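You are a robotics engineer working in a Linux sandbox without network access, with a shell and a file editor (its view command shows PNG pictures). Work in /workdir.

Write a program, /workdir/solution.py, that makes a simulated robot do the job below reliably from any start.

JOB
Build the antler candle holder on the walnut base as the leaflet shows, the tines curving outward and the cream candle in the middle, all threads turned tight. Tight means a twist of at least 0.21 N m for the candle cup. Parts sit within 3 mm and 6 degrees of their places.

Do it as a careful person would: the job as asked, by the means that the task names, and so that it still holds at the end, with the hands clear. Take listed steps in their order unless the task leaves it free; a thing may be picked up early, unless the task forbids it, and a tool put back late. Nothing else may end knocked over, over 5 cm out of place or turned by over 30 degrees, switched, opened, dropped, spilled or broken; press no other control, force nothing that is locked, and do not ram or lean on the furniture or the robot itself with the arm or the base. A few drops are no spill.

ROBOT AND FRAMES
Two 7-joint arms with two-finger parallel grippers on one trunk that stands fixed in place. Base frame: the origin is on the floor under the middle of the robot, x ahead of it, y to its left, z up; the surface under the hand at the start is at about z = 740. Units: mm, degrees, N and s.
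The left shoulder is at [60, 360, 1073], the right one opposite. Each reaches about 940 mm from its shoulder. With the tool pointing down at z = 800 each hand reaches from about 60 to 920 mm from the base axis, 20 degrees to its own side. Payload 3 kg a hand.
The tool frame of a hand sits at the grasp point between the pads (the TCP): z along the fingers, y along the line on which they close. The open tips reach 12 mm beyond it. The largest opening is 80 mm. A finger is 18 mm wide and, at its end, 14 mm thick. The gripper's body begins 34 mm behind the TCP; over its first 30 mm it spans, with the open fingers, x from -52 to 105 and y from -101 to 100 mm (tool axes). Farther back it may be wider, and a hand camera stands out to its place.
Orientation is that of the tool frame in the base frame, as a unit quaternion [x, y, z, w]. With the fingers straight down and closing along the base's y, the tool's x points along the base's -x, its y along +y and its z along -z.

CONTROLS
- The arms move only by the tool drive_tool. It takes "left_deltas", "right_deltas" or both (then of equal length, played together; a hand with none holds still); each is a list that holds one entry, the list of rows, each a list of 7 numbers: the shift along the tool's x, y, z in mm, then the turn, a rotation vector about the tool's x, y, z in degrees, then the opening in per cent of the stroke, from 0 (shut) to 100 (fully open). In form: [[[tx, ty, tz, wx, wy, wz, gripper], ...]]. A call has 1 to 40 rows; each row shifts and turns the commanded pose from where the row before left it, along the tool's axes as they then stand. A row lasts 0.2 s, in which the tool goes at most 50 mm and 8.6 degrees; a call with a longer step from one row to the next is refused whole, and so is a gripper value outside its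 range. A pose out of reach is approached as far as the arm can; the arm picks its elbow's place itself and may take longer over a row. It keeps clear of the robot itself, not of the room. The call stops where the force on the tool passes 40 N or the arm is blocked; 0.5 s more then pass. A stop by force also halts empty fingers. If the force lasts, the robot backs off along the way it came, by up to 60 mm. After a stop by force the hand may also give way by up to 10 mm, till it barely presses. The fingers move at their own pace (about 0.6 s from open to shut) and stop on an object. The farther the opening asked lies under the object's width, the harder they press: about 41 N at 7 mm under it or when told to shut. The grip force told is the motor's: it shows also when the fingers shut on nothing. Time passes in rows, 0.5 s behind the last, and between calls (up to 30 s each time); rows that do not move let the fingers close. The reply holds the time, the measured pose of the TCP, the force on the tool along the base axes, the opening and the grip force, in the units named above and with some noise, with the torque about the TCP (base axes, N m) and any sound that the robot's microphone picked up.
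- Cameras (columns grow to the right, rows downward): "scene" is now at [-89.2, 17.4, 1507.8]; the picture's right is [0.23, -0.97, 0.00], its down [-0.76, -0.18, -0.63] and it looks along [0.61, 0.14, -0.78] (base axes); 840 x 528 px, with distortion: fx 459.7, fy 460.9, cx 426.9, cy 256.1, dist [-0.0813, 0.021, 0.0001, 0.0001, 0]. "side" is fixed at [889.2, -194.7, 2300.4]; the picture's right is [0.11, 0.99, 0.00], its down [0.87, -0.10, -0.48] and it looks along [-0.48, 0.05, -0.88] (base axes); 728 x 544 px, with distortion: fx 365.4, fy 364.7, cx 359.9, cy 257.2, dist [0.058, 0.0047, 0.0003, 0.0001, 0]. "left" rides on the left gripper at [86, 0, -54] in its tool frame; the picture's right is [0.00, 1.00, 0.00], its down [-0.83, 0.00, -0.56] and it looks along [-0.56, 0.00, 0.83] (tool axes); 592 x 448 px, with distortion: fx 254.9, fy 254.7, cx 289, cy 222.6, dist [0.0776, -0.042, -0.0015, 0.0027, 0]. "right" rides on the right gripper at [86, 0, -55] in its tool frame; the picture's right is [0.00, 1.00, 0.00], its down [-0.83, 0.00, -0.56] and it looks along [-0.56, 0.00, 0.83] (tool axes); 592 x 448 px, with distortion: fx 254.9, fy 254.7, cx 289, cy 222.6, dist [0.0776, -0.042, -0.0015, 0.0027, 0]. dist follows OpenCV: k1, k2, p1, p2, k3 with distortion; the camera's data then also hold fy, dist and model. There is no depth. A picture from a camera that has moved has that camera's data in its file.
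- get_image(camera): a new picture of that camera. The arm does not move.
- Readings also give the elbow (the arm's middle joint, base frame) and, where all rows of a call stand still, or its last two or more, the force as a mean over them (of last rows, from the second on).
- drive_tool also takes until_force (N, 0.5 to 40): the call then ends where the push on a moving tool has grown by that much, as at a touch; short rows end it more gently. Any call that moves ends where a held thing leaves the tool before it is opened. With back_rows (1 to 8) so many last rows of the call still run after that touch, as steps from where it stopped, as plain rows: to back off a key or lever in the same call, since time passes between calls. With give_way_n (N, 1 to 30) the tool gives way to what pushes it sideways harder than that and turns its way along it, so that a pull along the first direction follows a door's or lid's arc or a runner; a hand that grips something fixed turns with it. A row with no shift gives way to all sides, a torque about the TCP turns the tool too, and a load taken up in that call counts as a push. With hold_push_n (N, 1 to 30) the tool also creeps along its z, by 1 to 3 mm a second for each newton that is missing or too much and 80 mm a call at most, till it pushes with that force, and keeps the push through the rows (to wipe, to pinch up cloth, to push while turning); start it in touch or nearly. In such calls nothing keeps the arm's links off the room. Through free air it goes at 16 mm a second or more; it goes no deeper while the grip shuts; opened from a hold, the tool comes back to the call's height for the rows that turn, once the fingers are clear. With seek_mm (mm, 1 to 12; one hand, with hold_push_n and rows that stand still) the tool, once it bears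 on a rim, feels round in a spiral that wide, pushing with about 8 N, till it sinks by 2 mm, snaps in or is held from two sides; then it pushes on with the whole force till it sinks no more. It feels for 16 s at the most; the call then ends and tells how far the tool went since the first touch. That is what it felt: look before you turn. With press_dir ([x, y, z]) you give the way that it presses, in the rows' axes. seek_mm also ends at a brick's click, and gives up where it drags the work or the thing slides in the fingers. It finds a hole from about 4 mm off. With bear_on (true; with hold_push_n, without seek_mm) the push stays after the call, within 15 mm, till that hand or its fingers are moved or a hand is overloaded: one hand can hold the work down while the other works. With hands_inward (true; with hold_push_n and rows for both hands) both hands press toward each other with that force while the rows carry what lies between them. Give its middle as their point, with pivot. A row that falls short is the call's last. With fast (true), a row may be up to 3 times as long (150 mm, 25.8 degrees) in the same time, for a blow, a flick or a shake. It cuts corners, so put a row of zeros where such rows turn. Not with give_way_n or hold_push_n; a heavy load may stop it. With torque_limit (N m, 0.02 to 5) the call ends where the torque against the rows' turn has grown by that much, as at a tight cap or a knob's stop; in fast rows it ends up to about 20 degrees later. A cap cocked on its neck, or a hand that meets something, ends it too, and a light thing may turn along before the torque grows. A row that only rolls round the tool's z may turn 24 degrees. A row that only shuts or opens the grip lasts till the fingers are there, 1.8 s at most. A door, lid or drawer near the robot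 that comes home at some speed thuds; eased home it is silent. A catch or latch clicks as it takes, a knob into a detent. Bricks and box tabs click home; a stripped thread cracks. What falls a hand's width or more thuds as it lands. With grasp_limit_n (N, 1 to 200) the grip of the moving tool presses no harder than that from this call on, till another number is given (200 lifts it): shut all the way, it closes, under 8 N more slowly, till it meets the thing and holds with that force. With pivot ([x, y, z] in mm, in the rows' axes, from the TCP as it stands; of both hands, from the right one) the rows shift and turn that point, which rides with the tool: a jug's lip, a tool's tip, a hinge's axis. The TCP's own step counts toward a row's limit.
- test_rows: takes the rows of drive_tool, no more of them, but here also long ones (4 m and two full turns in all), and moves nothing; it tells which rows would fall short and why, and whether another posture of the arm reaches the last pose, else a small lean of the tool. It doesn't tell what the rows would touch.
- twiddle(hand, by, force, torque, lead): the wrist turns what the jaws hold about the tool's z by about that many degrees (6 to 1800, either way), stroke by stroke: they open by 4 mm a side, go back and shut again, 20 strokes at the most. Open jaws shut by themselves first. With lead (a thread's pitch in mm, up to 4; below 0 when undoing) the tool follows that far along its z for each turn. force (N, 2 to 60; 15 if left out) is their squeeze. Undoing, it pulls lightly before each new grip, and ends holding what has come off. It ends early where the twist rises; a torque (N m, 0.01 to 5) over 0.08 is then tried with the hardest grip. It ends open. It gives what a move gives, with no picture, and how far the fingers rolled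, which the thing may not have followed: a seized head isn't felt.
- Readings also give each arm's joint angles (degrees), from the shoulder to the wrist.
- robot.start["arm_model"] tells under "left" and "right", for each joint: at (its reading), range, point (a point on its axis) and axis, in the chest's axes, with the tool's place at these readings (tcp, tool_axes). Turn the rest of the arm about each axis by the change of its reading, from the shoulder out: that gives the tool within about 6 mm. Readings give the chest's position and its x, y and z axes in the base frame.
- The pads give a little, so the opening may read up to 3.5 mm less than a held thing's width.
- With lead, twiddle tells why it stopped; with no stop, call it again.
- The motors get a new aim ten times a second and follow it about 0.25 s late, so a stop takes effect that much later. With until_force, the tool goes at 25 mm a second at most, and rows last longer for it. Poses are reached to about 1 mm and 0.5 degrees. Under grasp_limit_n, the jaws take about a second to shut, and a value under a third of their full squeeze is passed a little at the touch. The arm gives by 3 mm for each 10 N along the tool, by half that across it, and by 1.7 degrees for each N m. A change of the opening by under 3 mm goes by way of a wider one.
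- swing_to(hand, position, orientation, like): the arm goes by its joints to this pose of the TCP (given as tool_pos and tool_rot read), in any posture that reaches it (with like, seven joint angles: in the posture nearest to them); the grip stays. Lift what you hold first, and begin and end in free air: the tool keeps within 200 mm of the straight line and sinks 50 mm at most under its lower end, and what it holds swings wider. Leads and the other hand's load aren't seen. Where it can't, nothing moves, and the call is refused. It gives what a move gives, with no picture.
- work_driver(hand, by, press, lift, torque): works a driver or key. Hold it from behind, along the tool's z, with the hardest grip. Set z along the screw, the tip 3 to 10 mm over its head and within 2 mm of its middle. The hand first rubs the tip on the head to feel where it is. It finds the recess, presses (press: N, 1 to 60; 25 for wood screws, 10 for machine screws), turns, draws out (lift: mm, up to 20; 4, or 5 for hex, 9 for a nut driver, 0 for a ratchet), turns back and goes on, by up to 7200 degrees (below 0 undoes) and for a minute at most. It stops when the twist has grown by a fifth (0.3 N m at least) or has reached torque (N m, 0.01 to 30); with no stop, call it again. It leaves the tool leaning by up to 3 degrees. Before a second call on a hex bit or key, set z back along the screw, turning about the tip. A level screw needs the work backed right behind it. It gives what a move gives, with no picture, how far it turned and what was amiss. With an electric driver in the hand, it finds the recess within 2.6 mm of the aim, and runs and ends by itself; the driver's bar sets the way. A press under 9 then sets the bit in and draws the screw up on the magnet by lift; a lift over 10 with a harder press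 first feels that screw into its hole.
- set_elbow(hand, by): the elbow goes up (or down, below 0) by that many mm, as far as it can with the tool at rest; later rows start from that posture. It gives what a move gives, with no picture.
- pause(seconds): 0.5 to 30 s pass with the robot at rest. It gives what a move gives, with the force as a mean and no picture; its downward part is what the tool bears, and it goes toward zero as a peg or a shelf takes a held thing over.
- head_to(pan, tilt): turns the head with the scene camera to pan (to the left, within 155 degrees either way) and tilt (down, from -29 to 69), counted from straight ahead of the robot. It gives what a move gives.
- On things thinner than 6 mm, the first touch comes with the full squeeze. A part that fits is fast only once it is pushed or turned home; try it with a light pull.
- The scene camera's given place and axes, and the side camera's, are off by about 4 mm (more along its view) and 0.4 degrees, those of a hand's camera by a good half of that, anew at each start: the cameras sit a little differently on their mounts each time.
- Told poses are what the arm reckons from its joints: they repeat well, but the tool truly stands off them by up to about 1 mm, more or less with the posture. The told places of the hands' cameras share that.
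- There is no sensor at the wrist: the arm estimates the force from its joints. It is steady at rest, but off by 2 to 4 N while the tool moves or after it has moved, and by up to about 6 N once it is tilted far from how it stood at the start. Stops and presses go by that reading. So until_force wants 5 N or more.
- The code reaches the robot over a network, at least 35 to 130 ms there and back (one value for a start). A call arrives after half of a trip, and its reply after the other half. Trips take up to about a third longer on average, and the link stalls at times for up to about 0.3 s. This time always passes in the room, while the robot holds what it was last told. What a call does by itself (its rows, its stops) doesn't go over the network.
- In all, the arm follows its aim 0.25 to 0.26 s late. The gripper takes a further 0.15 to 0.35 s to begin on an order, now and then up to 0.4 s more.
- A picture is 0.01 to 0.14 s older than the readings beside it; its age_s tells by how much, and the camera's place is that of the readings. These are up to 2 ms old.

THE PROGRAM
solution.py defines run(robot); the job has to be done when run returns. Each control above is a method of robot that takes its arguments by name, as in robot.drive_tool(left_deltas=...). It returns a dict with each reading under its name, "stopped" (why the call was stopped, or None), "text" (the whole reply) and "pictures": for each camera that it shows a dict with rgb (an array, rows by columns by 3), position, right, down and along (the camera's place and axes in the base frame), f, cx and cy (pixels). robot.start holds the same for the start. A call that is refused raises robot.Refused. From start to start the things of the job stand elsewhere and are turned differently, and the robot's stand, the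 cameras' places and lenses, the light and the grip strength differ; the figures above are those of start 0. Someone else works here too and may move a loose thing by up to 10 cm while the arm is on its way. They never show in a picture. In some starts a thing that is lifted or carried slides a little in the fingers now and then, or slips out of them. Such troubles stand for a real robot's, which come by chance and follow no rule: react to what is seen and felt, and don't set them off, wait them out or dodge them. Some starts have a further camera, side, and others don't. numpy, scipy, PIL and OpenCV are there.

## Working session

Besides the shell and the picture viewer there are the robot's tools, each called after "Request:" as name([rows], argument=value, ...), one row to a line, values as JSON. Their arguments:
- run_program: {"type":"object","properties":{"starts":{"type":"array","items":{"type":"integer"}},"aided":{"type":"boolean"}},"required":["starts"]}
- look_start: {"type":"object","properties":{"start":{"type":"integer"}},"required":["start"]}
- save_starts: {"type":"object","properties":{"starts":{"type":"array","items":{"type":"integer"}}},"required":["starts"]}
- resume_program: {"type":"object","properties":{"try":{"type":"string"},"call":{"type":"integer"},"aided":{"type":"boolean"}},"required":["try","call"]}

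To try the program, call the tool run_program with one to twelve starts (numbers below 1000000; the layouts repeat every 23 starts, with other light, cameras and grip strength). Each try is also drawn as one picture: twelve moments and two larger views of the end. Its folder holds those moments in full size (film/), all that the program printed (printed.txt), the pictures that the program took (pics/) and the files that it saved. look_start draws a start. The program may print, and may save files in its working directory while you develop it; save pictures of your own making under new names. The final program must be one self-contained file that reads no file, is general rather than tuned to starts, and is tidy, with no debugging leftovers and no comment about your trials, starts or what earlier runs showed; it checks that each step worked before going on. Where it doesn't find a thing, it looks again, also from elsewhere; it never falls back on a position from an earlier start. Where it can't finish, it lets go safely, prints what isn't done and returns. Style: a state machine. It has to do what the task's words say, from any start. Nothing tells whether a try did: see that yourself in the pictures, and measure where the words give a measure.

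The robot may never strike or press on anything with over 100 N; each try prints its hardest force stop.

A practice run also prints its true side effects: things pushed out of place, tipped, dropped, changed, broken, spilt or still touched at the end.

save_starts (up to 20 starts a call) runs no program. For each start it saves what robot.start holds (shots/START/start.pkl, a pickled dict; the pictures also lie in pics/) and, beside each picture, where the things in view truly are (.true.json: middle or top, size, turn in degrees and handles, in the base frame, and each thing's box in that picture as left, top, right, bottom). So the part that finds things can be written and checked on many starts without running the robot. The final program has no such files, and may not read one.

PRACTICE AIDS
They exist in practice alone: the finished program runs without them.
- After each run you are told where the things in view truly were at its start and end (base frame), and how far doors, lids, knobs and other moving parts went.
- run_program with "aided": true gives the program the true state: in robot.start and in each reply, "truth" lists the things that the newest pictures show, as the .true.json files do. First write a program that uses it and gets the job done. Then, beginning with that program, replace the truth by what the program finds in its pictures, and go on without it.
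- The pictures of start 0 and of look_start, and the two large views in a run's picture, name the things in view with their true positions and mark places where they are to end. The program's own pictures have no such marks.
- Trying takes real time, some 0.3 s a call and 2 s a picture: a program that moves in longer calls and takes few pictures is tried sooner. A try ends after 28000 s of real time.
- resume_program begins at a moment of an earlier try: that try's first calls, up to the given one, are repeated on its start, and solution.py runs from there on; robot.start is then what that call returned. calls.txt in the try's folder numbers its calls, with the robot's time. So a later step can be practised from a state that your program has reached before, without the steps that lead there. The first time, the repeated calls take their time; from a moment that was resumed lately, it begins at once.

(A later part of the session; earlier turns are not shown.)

```bash
cd /workdir; cat dev/src/e_world.py dev/src/f_plan.py
```

```text
# ----------------------------------------------------------------------------- the table

KIT = {BASE: 1, RACK: 1, RED: 2, CREAM: 1, PAN: 3, CUP: 3, SLEEVE: 3, CROWN: 1, TINE: 4}
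CELL = 2.5
WALL_GAP = 12.0
LEAFLET_LEAN, LEAFLET_HEIGHT = 155.0, 270.0
CANDLE_DEPTH = 21.0
UPRIGHT = np.eye(4)
ON_ITS_SIDE, ON_ITS_BACK = (98.5, -98.5), (0, 35, -35)
FLAT_LEEWAY, FREE_LEEWAY = (4, 4, 0.1, 0, 0, 8), (6, 6, 8, 25, 25, 15)


def usual_rests(kind):
    """The ways a part is mostly found: (poses, leeway, the kind it is on or None for the table)."""
    rack_top, yaws = TABLE + RACK.height, range(0, 360, 15)
    if kind is TINE:
        for rolls in (ON_ITS_SIDE, ON_ITS_BACK):
            yield [rest for roll in rolls for rest in laid(TINE, tine_lying(roll), yaws)], FLAT_LEEWAY, None
        yield laid(TINE, UPRIGHT, yaws, rack_top - PEG_LENGTH, 0), FLAT_LEEWAY, RACK
        return
    if kind in (RED, CREAM):
        yield laid(kind, UPRIGHT, [0], rack_top - CANDLE_DEPTH, CANDLE_DEPTH), FLAT_LEEWAY, RACK
    yield laid(kind, UPRIGHT, range(0, 180, 4) if kind in (BASE, RACK) else [0]), FLAT_LEEWAY, None


def fallen_rests(kind):
    """The usual ways, and those in which a part lies on the table after a fall."""
    yield from usual_rests(kind)
    if kind in (SLEEVE, CUP, RED, CREAM):
        yield laid(kind, turn(90 * X), range(0, 360, 15)), FLAT_LEEWAY, None
    if kind in (PAN, CUP):
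        yield laid(kind, turn(180 * X), [0]), FLAT_LEEWAY, None


def odd_rests(kind):
    """All ways, with those in which a part leans on something or lies on it."""
    yield from fallen_rests(kind)
    if kind is TINE:
        tilts = [turn(pitch * X) @ tine_lying(roll) for pitch in (-45, -20, 0, 20, 45) for roll in ON_ITS_SIDE]
    else:
        tilts = [turn(pitch * X) for pitch in ((0, 30, 60) if kind in (PAN, CROWN) else (0, 65, 90, 115))]
    rests = [rest for tilt in tilts for rest in laid(kind, tilt, range(0, 360, 20))]
    for height in (8, 22, 36, 50):
        yield [rest.moved(shift((TABLE + height - rest.heart[2]) * Z)) for rest in rests], FREE_LEEWAY, None


def leaflet(front, back, sides):
    """A leaflet on its stand, as a wedge."""
    corners = np.vstack([box((front, back), sides, (0, 8)),
                         box((front + LEAFLET_LEAN, back), sides, (LEAFLET_HEIGHT,))])
    return Thing(Kind("leaflet", [("paper", corners)], corners.mean(0), spacing=7.0), shift(TABLE * Z))


def height_cloud(places, heights):
    """Points on the top and the flanks of a height map."""
    lowest_beside = ndimage.minimum_filter(heights, 3)
    layers = [places[heights > 0] + np.outer(heights[heights > 0], Z)]
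    for level in np.arange(6, heights.max(), 8.0):
        layers.append(places[(heights > level + 6) & (lowest_beside < level - 5)] + level * Z)
    return np.vstack(layers)


class World:
    """What is known of the table and of everything on it."""

    def __init__(self):
        self.standing = []
        self.built = []
        self.leaflets = []
        self.clutter = np.zeros((0, 3))
        self.places = self.green = self.usable = None
        self.back = self.edge = 0.0
        self.lengthwise = Y

    def of_kind(self, kind):
        return [thing for thing in self.standing if thing.kind is kind]

    @property
    def base(self):
        if not self.of_kind(BASE):
            raise Setback("the base is not to be seen")
        return self.of_kind(BASE)[0]

    @property
    def things(self):
        """Everything in the base frame; built holds the mounted parts in the walnut base's."""
        mounted = [part.moved(base.pose) for base in self.of_kind(BASE) for part in self.built]
        return self.standing + mounted + self.leaflets

    def besides(self, thing):
        return [other for other in self.things if other is not thing]

    def missing(self, kind):
        return KIT[kind] - sum(thing.kind is kind for thing in self.standing + self.built)

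    def chart(self, views):
        """Finds the table's limits and the leaflets that lean at its back."""
        places = grid(np.arange(220, 1180, CELL), np.arange(-620, 900, CELL), TABLE)
        green = np.any([view.shows_table(places) for view in views], 0)
        x, y = places[..., 0], places[..., 1]
        self.edge = y[0, green[x[:, 0] < 800].mean(0) > 0.25].max()
        near, self.back = x[green.sum(1) > 30, 0][[0, -1]]
        on_table = (x > near) & (x < self.back - 10) & (y < self.edge + WALL_GAP)
        self.places, self.green, self.usable = places, green, on_table
        broad = cv2.morphologyEx((~green & (y < self.edge)).astype(np.uint8), cv2.MORPH_OPEN,
                                 np.ones((61, 61), np.uint8)) > 0
        fronts = np.where(broad | (x > self.back - 80), 0, x).max(0)
        labels, count = ndimage.label(fronts < self.back - 120)
        self.leaflets = [leaflet(np.percentile(fronts[span], 70) - 5, self.back, y[0, span][[0, -1]] + (-4, 4))
                         for span in (labels == label for label in range(1, count + 1))]

    def footprint(self, things, margin):
        """The cells of the table under these things and within a margin of them."""
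        under = np.zeros(self.green.shape, np.uint8)
        for piece in (piece for thing in things for piece in thing.pieces):
            cells = np.round((piece - self.places[0, 0])[:, 1::-1] / CELL).astype(np.int32)
            cv2.fillConvexPoly(under, cv2.convexHull(cells), 1)
        return cv2.distanceTransform(1 - under, cv2.DIST_L2, 3) <= margin / CELL

    def forget_moved(self, views):
        """Drops the things that the views show to be gone from their places."""
        gone = []
        for thing in self.standing:
            others = self.besides(thing)
            near = [view for view in best_views(thing.heart, views, others)
                    if norm(origin(view.pose) - thing.heart) < 2 * (view.pose[2, 3] - TABLE)]
            if near:
                score, shown = likeness(thing, near, [view.open_to(thing.heart, others) for view in near],
                                        box((-3, 0, 3), (-3, 0, 3), (0,)))
                if shown.min() > 0.5 and score.max() < 0.2:
                    gone.append(thing)
        self.standing = [thing for thing in self.standing if thing not in gone]

    def suspects(self, kind, views, ways, near=None):
        """Where the views may show a part that is not known yet: (confidence, thing), the best first."""
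        found = []
        for rests, leeway, support in ways(kind):
            allowed = self.footprint(self.of_kind(support), 0) if support else self.usable
            bearers = (BASE, RACK) if leeway is FREE_LEEWAY else (support,)
            allowed = allowed & ~self.footprint([t for t in self.things if t.kind not in bearers], 0)
            if near is not None:
                allowed &= norm((self.places - near)[..., :2], axis=2) < 70
            found += [(confidence - 0.08 * (leeway is FREE_LEEWAY), thing) for confidence, thing
                      in search(rests, views, self.places, allowed, self.things, leeway)]
        return sorted(found, key=lambda find: -find[0])

    def is_new(self, thing):
        return all(thing.overlap(other) < 0.45 for other in self.things)

    def find_missing(self, views, ways, kinds=KIT, near=None):
        """Searches the views for the parts of the kit whose place is not known."""
        for kind in (kind for kind in kinds if self.missing(kind)):
            for confidence, thing in self.suspects(kind, views, ways, near):
                if confidence > 0.62 and self.missing(kind) and self.is_new(thing):
                    if kind is BASE:
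                        thing.pose = thing.pose @ turn(180 * (thing.pose[:3, 0] @ self.lengthwise < 0) * Z)
                        self.lengthwise = thing.pose[:3, 0]
                    self.standing.append(thing)

    def map_clutter(self, views):
        """Takes whatever else hides the table for an obstacle, as tall as the views allow."""
        strange = self.usable & ~self.green & ~self.footprint(self.things, 8)
        strange = ndimage.binary_opening(ndimage.binary_fill_holes(strange), iterations=2)
        pieces = [piece for thing in self.things if thing not in self.leaflets for piece in thing.pieces]
        known = [view.open - view.open_past(pieces) for view in views]
        heights = np.zeros(strange.shape)
        labels, count = ndimage.label(strange)
        breadth = 2 * CELL * ndimage.distance_transform_edt(strange)
        for blob in (labels == label for label in range(1, count + 1)):
            column, height = self.places[blob], 0.0
            while len(column) and height < 3 * breadth[blob].max() and breadth[blob].max() < 90:
                height += 10
                for view, mask in zip(views, known):
                    raised = column + height * Z
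                    column = column[~view.shows_table(raised) & (view.read(mask, view.project(raised)) == 0)]
            heights[ndimage.binary_dilation(blob, iterations=2)] = height + 10 if height else LEAFLET_HEIGHT
        self.clutter = height_cloud(self.places[::3, ::3], heights[::3, ::3])

    def cloud(self, without=None):
        return np.vstack([self.clutter] + [thing.cloud for thing in self.besides(without)])

    def room(self, without=None, height=0.0):
        """A function that tells how far places are from the walls and from all that is over a height."""
        taken = (self.places[..., :2] > (self.back, self.edge + WALL_GAP)).any(2)
        points = self.cloud(without) - self.places[0, 0]
        cells = np.round(points[points[:, 2] >= height, :2] / CELL).astype(int)
        taken[tuple(cells.clip(0, np.subtract(taken.shape, 1)).T)] = True
        taken |= ndimage.binary_closing(taken, iterations=3)
        distance = ndimage.distance_transform_edt(~taken) - ndimage.distance_transform_edt(taken) + taken
        distance = np.float32(CELL * distance)
        return lambda places: View.read(distance, (places - self.places[0, 0])[..., 1::-1] / CELL)

    def free_spots(self, least):
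        """Places on the open table that have this much room all round, and the room they have."""
        spots = self.places[::8, ::8][ndimage.binary_erosion(self.usable[::8, ::8], iterations=4)]
        return [(spot, room) for spot, room in zip(spots, self.room()(spots)) if room > least]


# ----------------------------------------------------------------------------- planning

LOOK_BACK = 55.0
TIP_CLEARANCE, PAN_FLOOR = 1.5, 2.5
LEANS = (0, 15, -15, 30, -28, 45, -42, 58)
GRIP_HEIGHTS = {CROWN: [17], SLEEVE: [25], PAN: [10], CUP: [26], RED: [60], CREAM: [60],
                TINE: [11, 24, 38, 52, -9]}
MOST_SKEW = {CROWN: 15, SLEEVE: 26, PAN: 3, CUP: 16, RED: 7, CREAM: 7, TINE: 72}
TAKE_HEIGHT, MOST_LEAN = 50.0, 58.0


@dataclass(eq=False)
class Seat:
    """Where a part ends, in the walnut base's frame, and how far it slides in to get there."""

    kind: Kind
    pose: np.ndarray
    depth: float


def leaflet_steps():
    """The leaflet's steps in order. Within a step the middle comes last, as it stands highest."""
    def on_studs(kinds, height, depth):
        return [Seat(kind, shift(stud + (height - STUDS[0, 2]) * Z), depth) for kind, stud in zip(kinds, STUDS)]

    return ([Seat(CROWN, shift(40 * Z), 73)] + on_studs([SLEEVE] * 3, 40, 47)
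            + on_studs([PAN] * 3, 74, 13) + on_studs([CUP] * 3, 76.5, 10.5)
            + [Seat(TINE, shift(hole) @ turn(90 * np.sign(hole[1]) * Z), PEG_LENGTH) for hole in HOLES]
            + on_studs([RED, RED, CREAM], 90.5, 18))


@dataclass(eq=False)
class Grasp:
    """A way to take a thing.

    hold is the tool's pose in the thing's frame, width what the jaws will read, play how much
    wider than needed they come, and short how far the TCP stays off the thing's axis.
    """

    thing: Thing
    hold: np.ndarray
    width: float
    play: float = 16.0
    short: tuple = (0.0, 0.0, 0.0)

    @property
    def back(self):
        """The way from the grasp to the pose that the hand looks and comes from."""
        _, across, ahead = (self.thing.pose @ self.hold)[:3, :3].T
        return LOOK_BACK * unit(Z - across[2] * across - 0.5 * ahead)

    def opening(self):
        own = apply(inv(self.hold), self.thing.kind.cloud) + self.short
        back = self.back @ (self.thing.pose @ self.hold)[:3, :3]
        own = np.vstack([own - share * back for share in (0, 0.1, 0.2)])
        between = own[(abs(own[:, 0]) < 11) & (own[:, 2] < 12)]
        return max(self.width, 2 * abs(between[:, 1]).max(initial=0)) + self.play

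    @property
    def pose(self):
        """The tool's pose, raised as far as the fingertips need to clear the table."""
        pose = self.thing.pose @ self.hold @ shift(np.negative(self.short))
        tips = apply(pose, hand_corners(round(self.opening))[:16 * len(FINGER_BOXES)])
        return shift(max(0, TABLE + TIP_CLEARANCE - tips[:, 2].min()) * Z) @ pose

    @property
    def stations(self):
        pose, back = self.pose, self.back
        return [(shift(share * back) @ pose, self.opening) for share in (0, 1, 0.3, 0.6)]

    def squared(self, tool):
        """The thing as it will lie once the jaws of a tool at this pose have lined it up."""
        middle, across = origin(self.thing.pose @ self.hold), tool[:3, 1]
        axis = self.thing.axis
        if self.thing.kind is TINE:
            axis = (self.thing.pose @ tine_section(origin(self.hold)[2])[0])[:3, 2]
        return self.thing.moved(shift((origin(tool) - middle) @ across * across)
                                @ about(middle, tip_over(axis, axis - axis @ across * across)))

    @property
    def flaw(self):
        """The cost of a thing that lies off the pads' middle; infinite if it can't be gripped."""
        pose = self.pose
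        x, y, z = origin(inv(pose) @ self.thing.pose @ self.hold)
        if (abs(x) > 7 or abs(y) > 3 or z > 9 or self.opening > OPEN
                or gap_to(BODY_BOXES, pose, self.thing.cloud, 2.0) < 2):
            return np.inf
        cost = 0.6 * max(0, abs(x) - 3) + 0.8 * max(0, z - 5)
        if self.thing.kind is TINE:
            ends = apply(inv(pose) @ self.thing.pose, TINE.corners)[:, 0]
            return cost if min(ends.max(), -ends.min()) > 20 * abs(self.hold[2, 1]) - 2 else np.inf
        return cost + 0.5 * max(0, angle(self.hold[:3, 2], -Z) - MOST_LEAN)


@dataclass(eq=False)
class Nudge:
    """A way to push a thing along a vector with the shut fingertips; it is planned like a grasp."""

    thing: Thing
    start: np.ndarray
    way: np.ndarray
    opening = 0.0

    @property
    def pose(self):
        """The tool's pose before the push; start has it counted from the thing's heart."""
        return shift(self.thing.heart * (1, 1, 0)) @ self.start

    @property
    def back(self):
        return LOOK_BACK * unit(Z - 0.5 * self.start[:3, 2])

    @property
    def stations(self):
        offsets = [0 * Z, self.back, self.back / 2, self.way + self.back,
                   *np.linspace(self.way, 0 * Z, int(norm(self.way) / 15) + 1, endpoint=False)]
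        return ((shift(offset) @ self.pose, 0.0) for offset in offsets)

    @property
    def flaw(self):
        return 0.0


def sections(thing, heights=None):
    """Yields (cost, pose, width) for the cross-sections at which a thing may be gripped."""
    for rank, height in enumerate(heights or GRIP_HEIGHTS[thing.kind]):
        section, radius = tine_section(height) if thing.kind is TINE else (shift(height * Z), thing.kind.width / 2)
        yield 0.4 * rank ** 2, thing.pose @ section, 2 * radius


def plain_grasps(thing, heights=None, leans=LEANS):
    """Yields (cost, grasp) for the ways to close level jaws squarely across a thing's axis."""
    for cost, section, width in sections(thing, heights):
        axis = section[:3, 2]
        for yaw in range(0, 360, 15) if abs(axis[2]) > 0.99 else heading(axis) + np.array([0, 180]):
            for lean, play in itertools.product(leans, (16, 8)):
                pose = shift(origin(section)) @ turn(yaw * Z) @ DOWN @ turn(lean * Y)
                yield cost + 0.1 * abs(lean) + (16 - play) / 4, Grasp(thing, inv(thing.pose) @ pose, width, play)


@functools.cache
def slanted_tools():
    """Orientations of the tool of any yaw that lean and tilt sideways as well."""
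    shares = (np.arange(2500)[:, None] * (0.819173, 0.671044, 0.549700)) % 1
    return [turn(360 * a * Z) @ DOWN @ turn((60 * b - 30) * X) @ turn((108 * c - 45) * Y) for a, b, c in shares]


def cramped_grasps(thing):
    """Yields (cost, grasp) for grasps with the jaws askew or just the fingertips, for tight spots."""
    shorts = itertools.cycle([(0, 0, 0), (0, 0, 6), (4, 0, 3), (-4, 0, 3), (0, 0, 3)])
    for cost, section, width in sections(thing):
        place = inv(thing.pose) @ shift(origin(section))
        for tool, short in zip(slanted_tools(), shorts):
            skew = np.degrees(np.arcsin(min(1, abs(tool[:3, 1] @ section[:3, 2]))))
            if skew < MOST_SKEW[thing.kind]:
                yield (cost + 3 + 10 * (1 + tool[2, 2]) + 14 * (skew / MOST_SKEW[thing.kind]) ** 2,
                       Grasp(thing, place @ tool, width, 7, short))


def tightness(thing, low_room, high_room, shoulders):
    """A rough measure of how much room and reach a hand lacks for the best plain grasp of a thing."""
    lacks = []
    for _, section, width in itertools.islice(sections(thing), 4):
        axis, middle = section[:3, 2], origin(section)
        across = ring(1, 0) if abs(axis[2]) > 0.9 else unit(np.cross(axis, Z))[None]
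        sides = np.stack([across, -across])
        fingers = (14 - low_room(middle + (width / 2 + 12) * sides)).clip(0).max(0)
        body = (40 - high_room(middle + np.vstack([40 * sides, 85 * sides]))).clip(0).max(0)
        beyond = norm((middle - shoulders)[:, :2], axis=1).min() - 720
        lacks.append((2 * fingers + body).min() + 0.4 * max(0, beyond))
    return min(lacks)


def pushed(thing, handle, direction, room):
    """Yields (way, thing) as a point of a thing is pushed on, till it jams or has turned far."""
    points, turned = thing.cloud[::9], 0.0
    least = np.minimum(room(points), 0)

    def motion(step):
        return shift((*step[:2], 0)) @ about(handle, turn(step[2] * Z))

    def misses(step):
        moved = apply(motion(step), points)
        return np.r_[0.02 * (moved - points).ravel(), step[:2] - 10 * direction[:2],
                     np.minimum(room(moved) - least, 0)]

    for length in range(10, 130, 10):
        step = least_squares(misses, np.zeros(3), ftol=1e-3).x
        turned += step[2]
        if step[:2] @ direction[:2] < 7 or abs(turned) > 45 or room(handle) < 8:
            return
        thing, points, handle = thing.moved(motion(step)), apply(motion(step), points), apply(motion(step), handle)
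        yield length * direction, thing


def handles(thing):
    """Yields (point, direction, floor) for the places at which fingertips can push a thing.

    A pan is taken along from its middle, with the fingertips inside its rim.
    """
    cloud = thing.cloud * (1, 1, 0)
    for direction in ring(1, 0):
        if thing.kind is PAN and thing.axis[2] > 0:
            yield origin(thing.pose) * (1, 1, 0), direction, PAN_FLOOR
            continue
        beside = (cloud - cloud.mean(0)) @ np.cross(Z, direction)
        for offset in np.arange(beside.min() + 5, beside.max(), 12) if thing.kind is TINE else [0]:
            lane = cloud[abs(beside - offset) < 13]
            point = lane[np.argmin(lane @ direction)]
            if angle(cloud[norm(cloud - point, axis=1) < 14].mean(0) - point, direction) < 50:
                yield point + (offset - beside[np.argmin(norm(cloud - point, axis=1))]) * np.cross(Z, direction), direction, 0.0


@functools.cache
def slanted_fingers():
    """Points of the shut fingers of each slanted tool."""
    points = np.vstack([skin(piece, 5.0) for piece in hand_pieces(0)[1:]] + hand_pieces(0)[1:])
    return np.array([apply(tool, points) for tool in slanted_tools()])


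def pushers(thing, handle, direction, floor):
    """Yields (cost, pose) for the slanted tools with their fingertips just behind a handle."""
    points = slanted_fingers()
    lowest = points[..., 2].min(1)
    heights = points[..., 2] - lowest[:, None] + TIP_CLEARANCE + floor
    toes = np.mean(points * (1, 1, 0), 1, where=heights[..., None] < floor + 7)
    top = (thing.heart[2] + 2 if thing.kind is TINE else thing.cloud[:, 2].max()) - TABLE
    leads = np.max((points - toes[:, None]) @ direction, 1, where=heights < top, initial=0)
    for tool, toe, lead, low in zip(slanted_tools(), toes, leads, lowest):
        behind = min(0, lead - 17) if floor else lead + 2
        place = handle - toe - behind * direction + (TABLE + floor + TIP_CLEARANCE - low) * Z
        yield 8 * (1 + tool[2, 2]) + 0.3 * lead, shift(place) @ tool


def nudges(thing, world, shoulders):
    """Yields lists of (cost, nudge), one for each push that leaves a thing in a better place; the best first."""
    rooms = world.room(thing), world.room(thing, 42.0)
    before, pushes = tightness(thing, *rooms, shoulders), []
    for handle, direction, floor in handles(thing):
        if rooms[0](handle - 12 * direction) > 9:
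            safe = itertools.takewhile(lambda end: end[1].heart[1] < max(world.edge - 30, thing.heart[1] - 1),
                                       pushed(thing, handle, direction, rooms[0]))
            ends = sorted((tightness(end, *rooms, shoulders) + 0.1 * norm(way), norm(way)) for way, end in safe)
            pushes += [(lack, length, handle, direction, floor) for lack, length in ends[:4:3] if lack < before - 3]
    for lack, length, handle, direction, floor in sorted(pushes, key=lambda push: push[0]):
        yield [(cost, Nudge(thing, shift(thing.heart * (-1, -1, 0)) @ pose, (length + 4) * direction))
               for cost, pose in pushers(thing, handle, direction, floor)]


def tine_takes(tine):
    """Yields (cost, grasp) for the ways to take a tine from its tip, so that its peg is free."""
    section, radius = tine_section(TAKE_HEIGHT)
    for slant, spin in itertools.product((26, 16, 6), (0, 180)):
        hold = shift(origin(section)) @ turn(slant * Y) @ turn(spin * Z) @ DOWN
        yield 0.1 * (26 - slant), Grasp(tine, hold, 2 * radius + 1, 14)


def mounting_grasps(thing):
    """The grasps with which a thing can go straight to its seat."""
    if thing.axis[2] < 0.9:
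        return []
    return tine_takes(thing) if thing.kind is TINE else plain_grasps(thing, leans=[0])


def offering_grasps(thing):
    """The grasps with which a lying tine can be held out to the other hand, tip first."""
    if thing.kind is not TINE or abs(thing.axis[2]) > 0.4:
        return []
    return [(cost, grasp) for cost, grasp in plain_grasps(thing, GRIP_HEIGHTS[TINE][:1], [0])
            if grasp.pose[:3, 0] @ thing.axis < 0]


def resting_poses(held):
    """Yields (cost, thing) for the ways to leave a held part over the origin, nearly as it rests."""
    x, _, z = held.axis
    best = wrap(2 * heading((x, z))) / 2 if held.kind is TINE else heading((-z, x))
    for lean in {np.clip(best, -most, most) for most in (80, 60, 45, 30)}:
        for rest in laid(held.kind, DOWN @ turn(lean * Y) @ held.pose, range(0, 360, 30)):
            body = apply(rest.pose @ inv(held.pose), hand_corners(0)[-8 * len(BODY_BOXES):])
            lift = max(0, TABLE + 7 - body[:, 2].min())
            yield 0.4 * abs(best - lean) + lift, rest.moved(shift(lift * Z))


def mounting_poses(seat, base, held):
    """Yields (cost, pose) for the tool's poses that put a held part in its seat."""
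    for yaw in [0] if held.kind is TINE else range(0, 360, 15):
        pose = base.pose @ seat.pose @ turn(yaw * Z) @ inv(held.pose)
        yield 3 * abs(pose[:3, 0] @ base.pose[:3, 0]), pose


def drop_height(seat, held):
    """How far over its seat a part has to be let go, lest the stud meet the palm."""
    return max(0.0, seat.depth - origin(held.pose)[2] - 29)


def mounting_stations(seat, held, pose, opening):
    return [(shift(height * Z) @ pose, opening) for height in (drop_height(seat, held), seat.depth + 25)]


def overhead(x, y, yaw=0.0, height=370.0):
    """The tool's pose that puts the hand's camera over a place, looking steeply down."""
    tool = turn(yaw * Z) @ turn(15 * Y) @ DOWN
    return shift((x, y, TABLE + height) - apply(tool, origin(CAMERA_MOUNT))) @ tool


def facing(point, distance, yaw, lean):
    """The tool's pose from which the hand's camera looks straight at a point."""
    tool = turn(yaw * Z) @ DOWN @ turn(lean * Y)
    return shift(point - apply(tool @ CAMERA_MOUNT, distance * Z)) @ tool
```

```bash
cd /workdir; sed -n 1,300p dev/src/g_job.py
```

```text
# ----------------------------------------------------------------------------- the job

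ATTEMPTS_A_STEP = 20
BASE_LEEWAY, SEAT_LEEWAY = (5, 5, 0.1, 0, 0, 4), (1, 1, 2, 0.3, 0.3, 8)
MOST_ASKEW = 3.8
# Where to try for the hole, along the tool's x and y, when a part lands on its rim.
POKES = [(0, 0), (-1.7, 0), (1.7, 0), (0, 1.6), (0, -1.6), (-3.4, 0), (3.4, 0),
         (-1.8, 1.6), (-1.8, -1.6), (1.8, 1.6), (1.8, -1.6)]
THREAD_PITCH, THREAD_LENGTH = 1.25, 5.6
STROKE, LIGHT_GRIP = 216.0, 8.0
FULL_TWIST, PROOF_TWIST = 0.34, 0.24


class State(enum.Enum):
    WAKE = enum.auto()
    SURVEY = enum.auto()
    CHOOSE = enum.auto()
    SEEK = enum.auto()
    NUDGE = enum.auto()
    PICK = enum.auto()
    SET_DOWN = enum.auto()
    HAND_OVER = enum.auto()
    MOUNT = enum.auto()
    SCREW = enum.auto()
    CHECK = enum.auto()
    STRAIGHTEN = enum.auto()
    RECOVER = enum.auto()
    FINISH = enum.auto()
    END = enum.auto()


DETOURS = {State.MOUNT: 0, State.HAND_OVER: 5, State.SET_DOWN: 20, State.NUDGE: 20}


class Job:
    """The state machine. Each state is the method of its name, which returns the next state."""

    def __init__(self, robot):
        self.robot = robot
        self.left, self.right = Arm(robot, "left"), Arm(robot, "right")
        self.world = World()
        self.seats = leaflet_steps()
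        self.arm = self.grasp = self.purpose = None
        self.views, self.failed_poses = [], []
        self.to_inspect = {}
        self.attempts_left = ATTEMPTS_A_STEP

    def run(self):
        state = State.WAKE
        while state is not State.END:
            try:
                state = getattr(self, state.name.lower())()
            except (Setback, self.robot.Refused) as trouble:
                print(f"{state.name}: {trouble}")
                self.attempts_left -= 1
                state = State.END if state is State.FINISH else State.RECOVER

    # ------------------------------------------------------------------------- moving

    def other(self, arm):
        return self.right if arm is self.left else self.left

    def parking(self, arm):
        if arm is self.left:
            return shift((440, self.world.edge - 170, TABLE + 260)) @ DOWN
        return shift((390, -520, TABLE + 280)) @ DOWN

    def obstacles(self, arm, without=None, other_pose=None):
        """What an arm has to avoid, with the other hand where it is or at a given pose."""
        other = self.other(arm)
        pose = other.pose if other_pose is None else other_pose
        limbs = [centre + radius * BALL for centre, radius in zip(other.posture(pose)[3], LIMB_RADII)]
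        return Obstacles(arm, np.vstack([self.world.cloud(without), apply(pose, hand_cloud(round(other.width))), *limbs]),
                         self.world.back, self.world.edge + WALL_GAP)

    def alone(self, arm, without=None):
        """What an arm has to avoid once the other one is parked."""
        return self.obstacles(arm, without, self.parking(self.other(arm)))

    def travel(self, arm, goal, opening=None):
        """Takes an arm to a pose. Empty jaws are narrowed before the way, or widened after it."""
        if opening is not None and opening < arm.opening:
            arm.jaws(opening)
        obstacles, way = self.obstacles(arm), inv(arm.aim) @ goal
        if not (norm(origin(way)) < 90 and norm(turn_of(way)) < 20 and obstacles.straight_is_free(arm.aim, goal, 5)):
            out, into, joints = obstacles.route(goal)
            if not np.allclose(out, arm.aim):
                arm.go(out)
            if joints is None:
                arm.go(into)
            else:
                arm.swing(into, joints)
        if norm(origin(arm.aim) - origin(goal)) + angle(arm.aim[:3, 0], goal[:3, 0]) > 3:
            arm.go(goal)
        if opening is not None and opening > arm.opening:
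            arm.jaws(opening)

    def park(self, arm):
        if norm(origin(arm.pose) - origin(self.parking(arm))) > 15:
            self.travel(arm, self.parking(arm))

    def park_both(self):
        for arm in sorted((self.left, self.right), key=lambda arm: -norm(origin(arm.pose - self.parking(arm)))):
            self.park(arm)

    # ------------------------------------------------------------------------- looking

    def sweep(self):
        """Takes both cameras over the table and returns each arm's snapshots."""
        edge = self.world.edge
        tour = [(overhead(430, edge - 410), overhead(430, edge - 830)),
                (overhead(680, edge - 410), overhead(680, edge - 830)),
                (overhead(680, edge - 170), overhead(680, edge - 620)),
                (overhead(780, edge - 45, -90), overhead(430, edge - 620)),
                (overhead(520, edge - 45, -90),)]
        snapshots = {self.left: [], self.right: []}
        for stop in tour:
            goals = dict(zip(snapshots, stop))
            for arm, goal in goals.items():
                while arm.strain(goal) > 6 and goal[0, 3] > 400:
                    goal[0, 3] -= 10
            if stop is tour[0] and self.world.standing:
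                for arm in (self.right, self.left):
                    self.travel(arm, goals[arm], OPEN)
            else:
                go_together({arm: [goal] for arm, goal in goals.items()})
            for arm in goals:
                snapshots[arm].append(arm.snapshot())
        return snapshots

    def take_in(self, views, ways):
        """Brings what is known of the table up to date with views of all of it."""
        self.views, self.to_inspect = views, {}
        self.world.forget_moved(views)
        self.world.find_missing(views, ways)
        self.world.map_clutter(views)

    def close_views(self, arm, point, count):
        """Yields views of a place, each from another side, with the arm going from one to the next."""
        self.park(self.other(arm))
        obstacles, eyes = self.obstacles(arm), []
        poses = [facing(point, distance, yaw, lean) for distance in (210, 270)
                 for yaw in range(0, 360, 30) for lean in (15, -10)]

        def cost(pose):
            sameness = sum(max(0, 120 - norm(origin(pose @ CAMERA_MOUNT) - eye)) for eye in eyes)
            return norm(origin(pose) - point) / 30 + norm(turn_of(inv(arm.pose) @ pose)) / 40 + sameness / 10

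        for _ in range(count):
            pose, _ = cheapest([(cost(pose), pose) for pose in poses], lambda pose: obstacles.cost([(pose, OPEN)]))
            if pose is None:
                return
            self.travel(arm, pose, OPEN)
            eyes.append(origin(pose @ CAMERA_MOUNT))
            yield arm.look()

    def look_for(self, kind, point, arm):
        """Looks at a place from close by; tells whether a part of this kind was found there."""
        before, views = self.world.missing(kind), []
        for view in self.close_views(arm, point, 3):
            views.append(view)
            self.world.find_missing(views, fallen_rests if len(views) < 3 else odd_rests, [kind], point)
            if self.world.missing(kind) < before:
                return True
        return False

    def find_base(self, view, pivot, extra=()):
        """Measures the base afresh; it may have turned about the point last worked at."""
        base, trials = self.world.base, []
        for yaw in (0, 4, -4, 8, -8, 13, -13, 19, -19):
            trial = base.moved(about(pivot, turn(yaw * Z)))
            others = ([t for t in self.world.standing if t is not base] + list(extra)
                      + [part.moved(trial.pose) for part in self.world.built])
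            trials.append((fit(trial, [view], BASE_LEEWAY, others, reach=10.0), trial))
            if trials[-1][0] > 0.6:
                break
        agreement, trial = max(trials, key=lambda pair: pair[0])
        if agreement < 0.42:
            raise Setback("the base is not where it was")
        base.pose = shift((TABLE - trial.pose[2, 3]) * Z) @ trial.pose

    def see_mounted(self, view):
        """How well a view bears out the part that was mounted last, and how that part sits."""
        world, part = self.world, self.world.built[-1]
        self.find_base(view, origin(world.base.pose @ part.pose))
        place = world.base.pose @ part.pose
        others = [thing for thing in world.things if not np.allclose(thing.pose, place)]
        yaws = (0, 8, -8, 16, -16, 26, -26) if part.kind is TINE else [0]
        return best_fit([Thing(part.kind, place @ turn(yaw * Z), part.sunk) for yaw in yaws],
                        [view], SEAT_LEEWAY, others, frame=place)

    def gauge(self, arm, view):
        """Sees whether the held part has slid in the fingers, and by how much."""
        if abs(arm.width - arm.held_width) > 5:
            raise Setback(f"the {arm.held.kind.name} has turned in the fingers")
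        expected = arm.held.moved(view.tool)
        slides = [expected.moved(shift(slide * Z)) for slide in (0, -6, 6, -12)]
        agreement, part = best_fit(slides, [view], (1, 1, 3, 0.5, 0.5, 0), frame=view.tool, reach=7.0, doubt=0.15)
        if agreement > 0.4 and norm(part.heart - expected.heart) > 3:
            arm.held = part.moved(inv(view.tool))

    # ------------------------------------------------------------------------- choosing

    def distrust(self, grasp):
        """The extra cost of a grasp that is like those that went wrong."""
        return 8 * sum(np.allclose(grasp.pose, pose, atol=(0.3, 0.3, 0.3, 15)) for pose in self.failed_poses)

    def best_mounting(self, held, opening):
        """The best pose of the left tool for putting a held part in the next seat, and its cost."""
        seat, obstacles = self.seats[0], self.alone(self.left)
        return cheapest(mounting_poses(seat, self.world.base, held),
                        lambda pose: obstacles.cost(mounting_stations(seat, held, pose, opening)))

    def best_of(self, ways):
        """The best (arm, purpose, grasp) and its cost, of ways given as (arm, purpose, grasps)."""
        obstacles = functools.cache(self.alone)

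        def cost(option):
            arm, purpose, grasp = option
            if arm.strain(grasp.pose) == np.inf or (total := grasp.flaw) == np.inf:
                return np.inf
            total += obstacles(arm, grasp.thing).cost(grasp.stations) + self.distrust(grasp)
            if total < np.inf and purpose is State.MOUNT and grasp.thing.kind is TINE:
                total += self.best_mounting(Thing(TINE, inv(grasp.hold)), grasp.opening)[1]
            return total

        return cheapest([(own + DETOURS[purpose], (arm, purpose, grasp))
                         for arm, purpose, grasps in ways for own, grasp in grasps], cost)

    def arms_near(self, thing):
        return [arm for arm in (self.left, self.right) if norm(thing.heart - arm.shoulder) < 980]

    def relays(self, things, grasps):
        return [(arm, State.SET_DOWN, grasps(thing)) for thing in things for arm in self.arms_near(thing)]

    def ways_to(self, things):
        """Yields the ways to get one of these things on its way: the simple ones, then last resorts."""
        ways = [(self.left, State.MOUNT, list(mounting_grasps(thing))) for thing in things]
        ways += [(self.right, State.HAND_OVER, offering_grasps(thing)) for thing in things]
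        yield ways + self.relays(things, plain_grasps), DETOURS[State.SET_DOWN] + 14
        yield ways + self.relays(things, plain_grasps) + self.relays(things, cramped_grasps), np.inf
        for thing in things:
            for push in nudges(thing, self.world, np.array([self.left.shoulder, self.right.shoulder])):
                yield [(arm, State.NUDGE, push) for arm in self.arms_near(thing)], np.inf
        for thing in things:
            neighbours = [other for other in self.world.standing if other.kind in GRIP_HEIGHTS
                          and other not in things and norm(other.heart - thing.heart) < 230]
            for other in sorted(neighbours, key=lambda other: norm(other.heart - thing.heart) - 2 * other.heart[2]):
                yield self.relays([other], plain_grasps) + self.relays([other], cramped_grasps), np.inf

    def best_place(self, arm):
        """The grasp with which to leave the held part on the table, so that it can go on from there."""
        held = arm.held
        taker, next_grasps = ((self.right, offering_grasps) if held.kind is TINE
                              else (self.left, mounting_grasps))
        rests = list(resting_poses(held))
        handy = np.array([450, self.world.edge - 540, TABLE])
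        own, takers = self.alone(arm), self.alone(taker)
        spots = [(0.02 * norm(spot - handy) + 0.15 * max(0, 90 - room), spot)
                 for spot, room in self.world.free_spots(55 if held.kind is TINE else 45)]
        options = [(cost + unrest + norm(turn_of(inv(arm.load.pose) @ rest.pose)) / 60,
                    Grasp(rest.moved(shift(spot * (1, 1, 0))), inv(held.pose), arm.width))
                   for cost, spot in sorted(spots, key=lambda pair: pair[0])[:200:8] for unrest, rest in rests]

        def cost(grasp):
            total = own.cost(grasp.stations) + self.distrust(grasp)
            if total < np.inf:
                total += min(30, cheapest(next_grasps(grasp.thing), lambda take: takers.cost(take.stations), 3)[1])
            return total

        return cheapest(options, cost, 12)[0]

    def best_meeting(self):
        """Where the right hand holds its tine out, and the grasp with which the left one takes it."""
        takes = [(cost + self.best_mounting(Thing(TINE, inv(grasp.hold)), grasp.opening)[1], grasp)
                 for cost, grasp in tine_takes(self.right.held)]
        offers = [shift(place) @ turn(yaw * Z) @ turn(-tilt * Y) @ DOWN
                  for place in box((480, 560, 640), (-120, -40, 40), TABLE + np.array([130, 190, 250]))
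                  for yaw in (90, 65, 45) for tilt in (60, 45)]
        tine, rights = self.right.held.pose, self.alone(self.right)

        def cost(option):
            offer, take = option
            total = rights.cost([(offer, 40), (offer @ shift(-70 * Z), 40)])
            if total < np.inf:
                stations = [(offer @ tine @ take.hold @ shift(-back * Z), take.opening) for back in (0, 25, LOOK_BACK)]
                total += self.obstacles(self.left, other_pose=offer).cost(stations)
            return total

        return cheapest([(own + 0.01 * norm(origin(offer) - origin(self.right.pose)) + self.right.strain(offer)
                          + self.left.strain(offer @ tine @ take.hold), (offer, take))
                         for offer in offers for own, take in takes], cost, 20)[0]

    # ------------------------------------------------------------------------- the states

    def wake(self):
        """Finds the table's limits, calibrates the cameras and takes the first look round."""
        first = self.left.snapshot()
```

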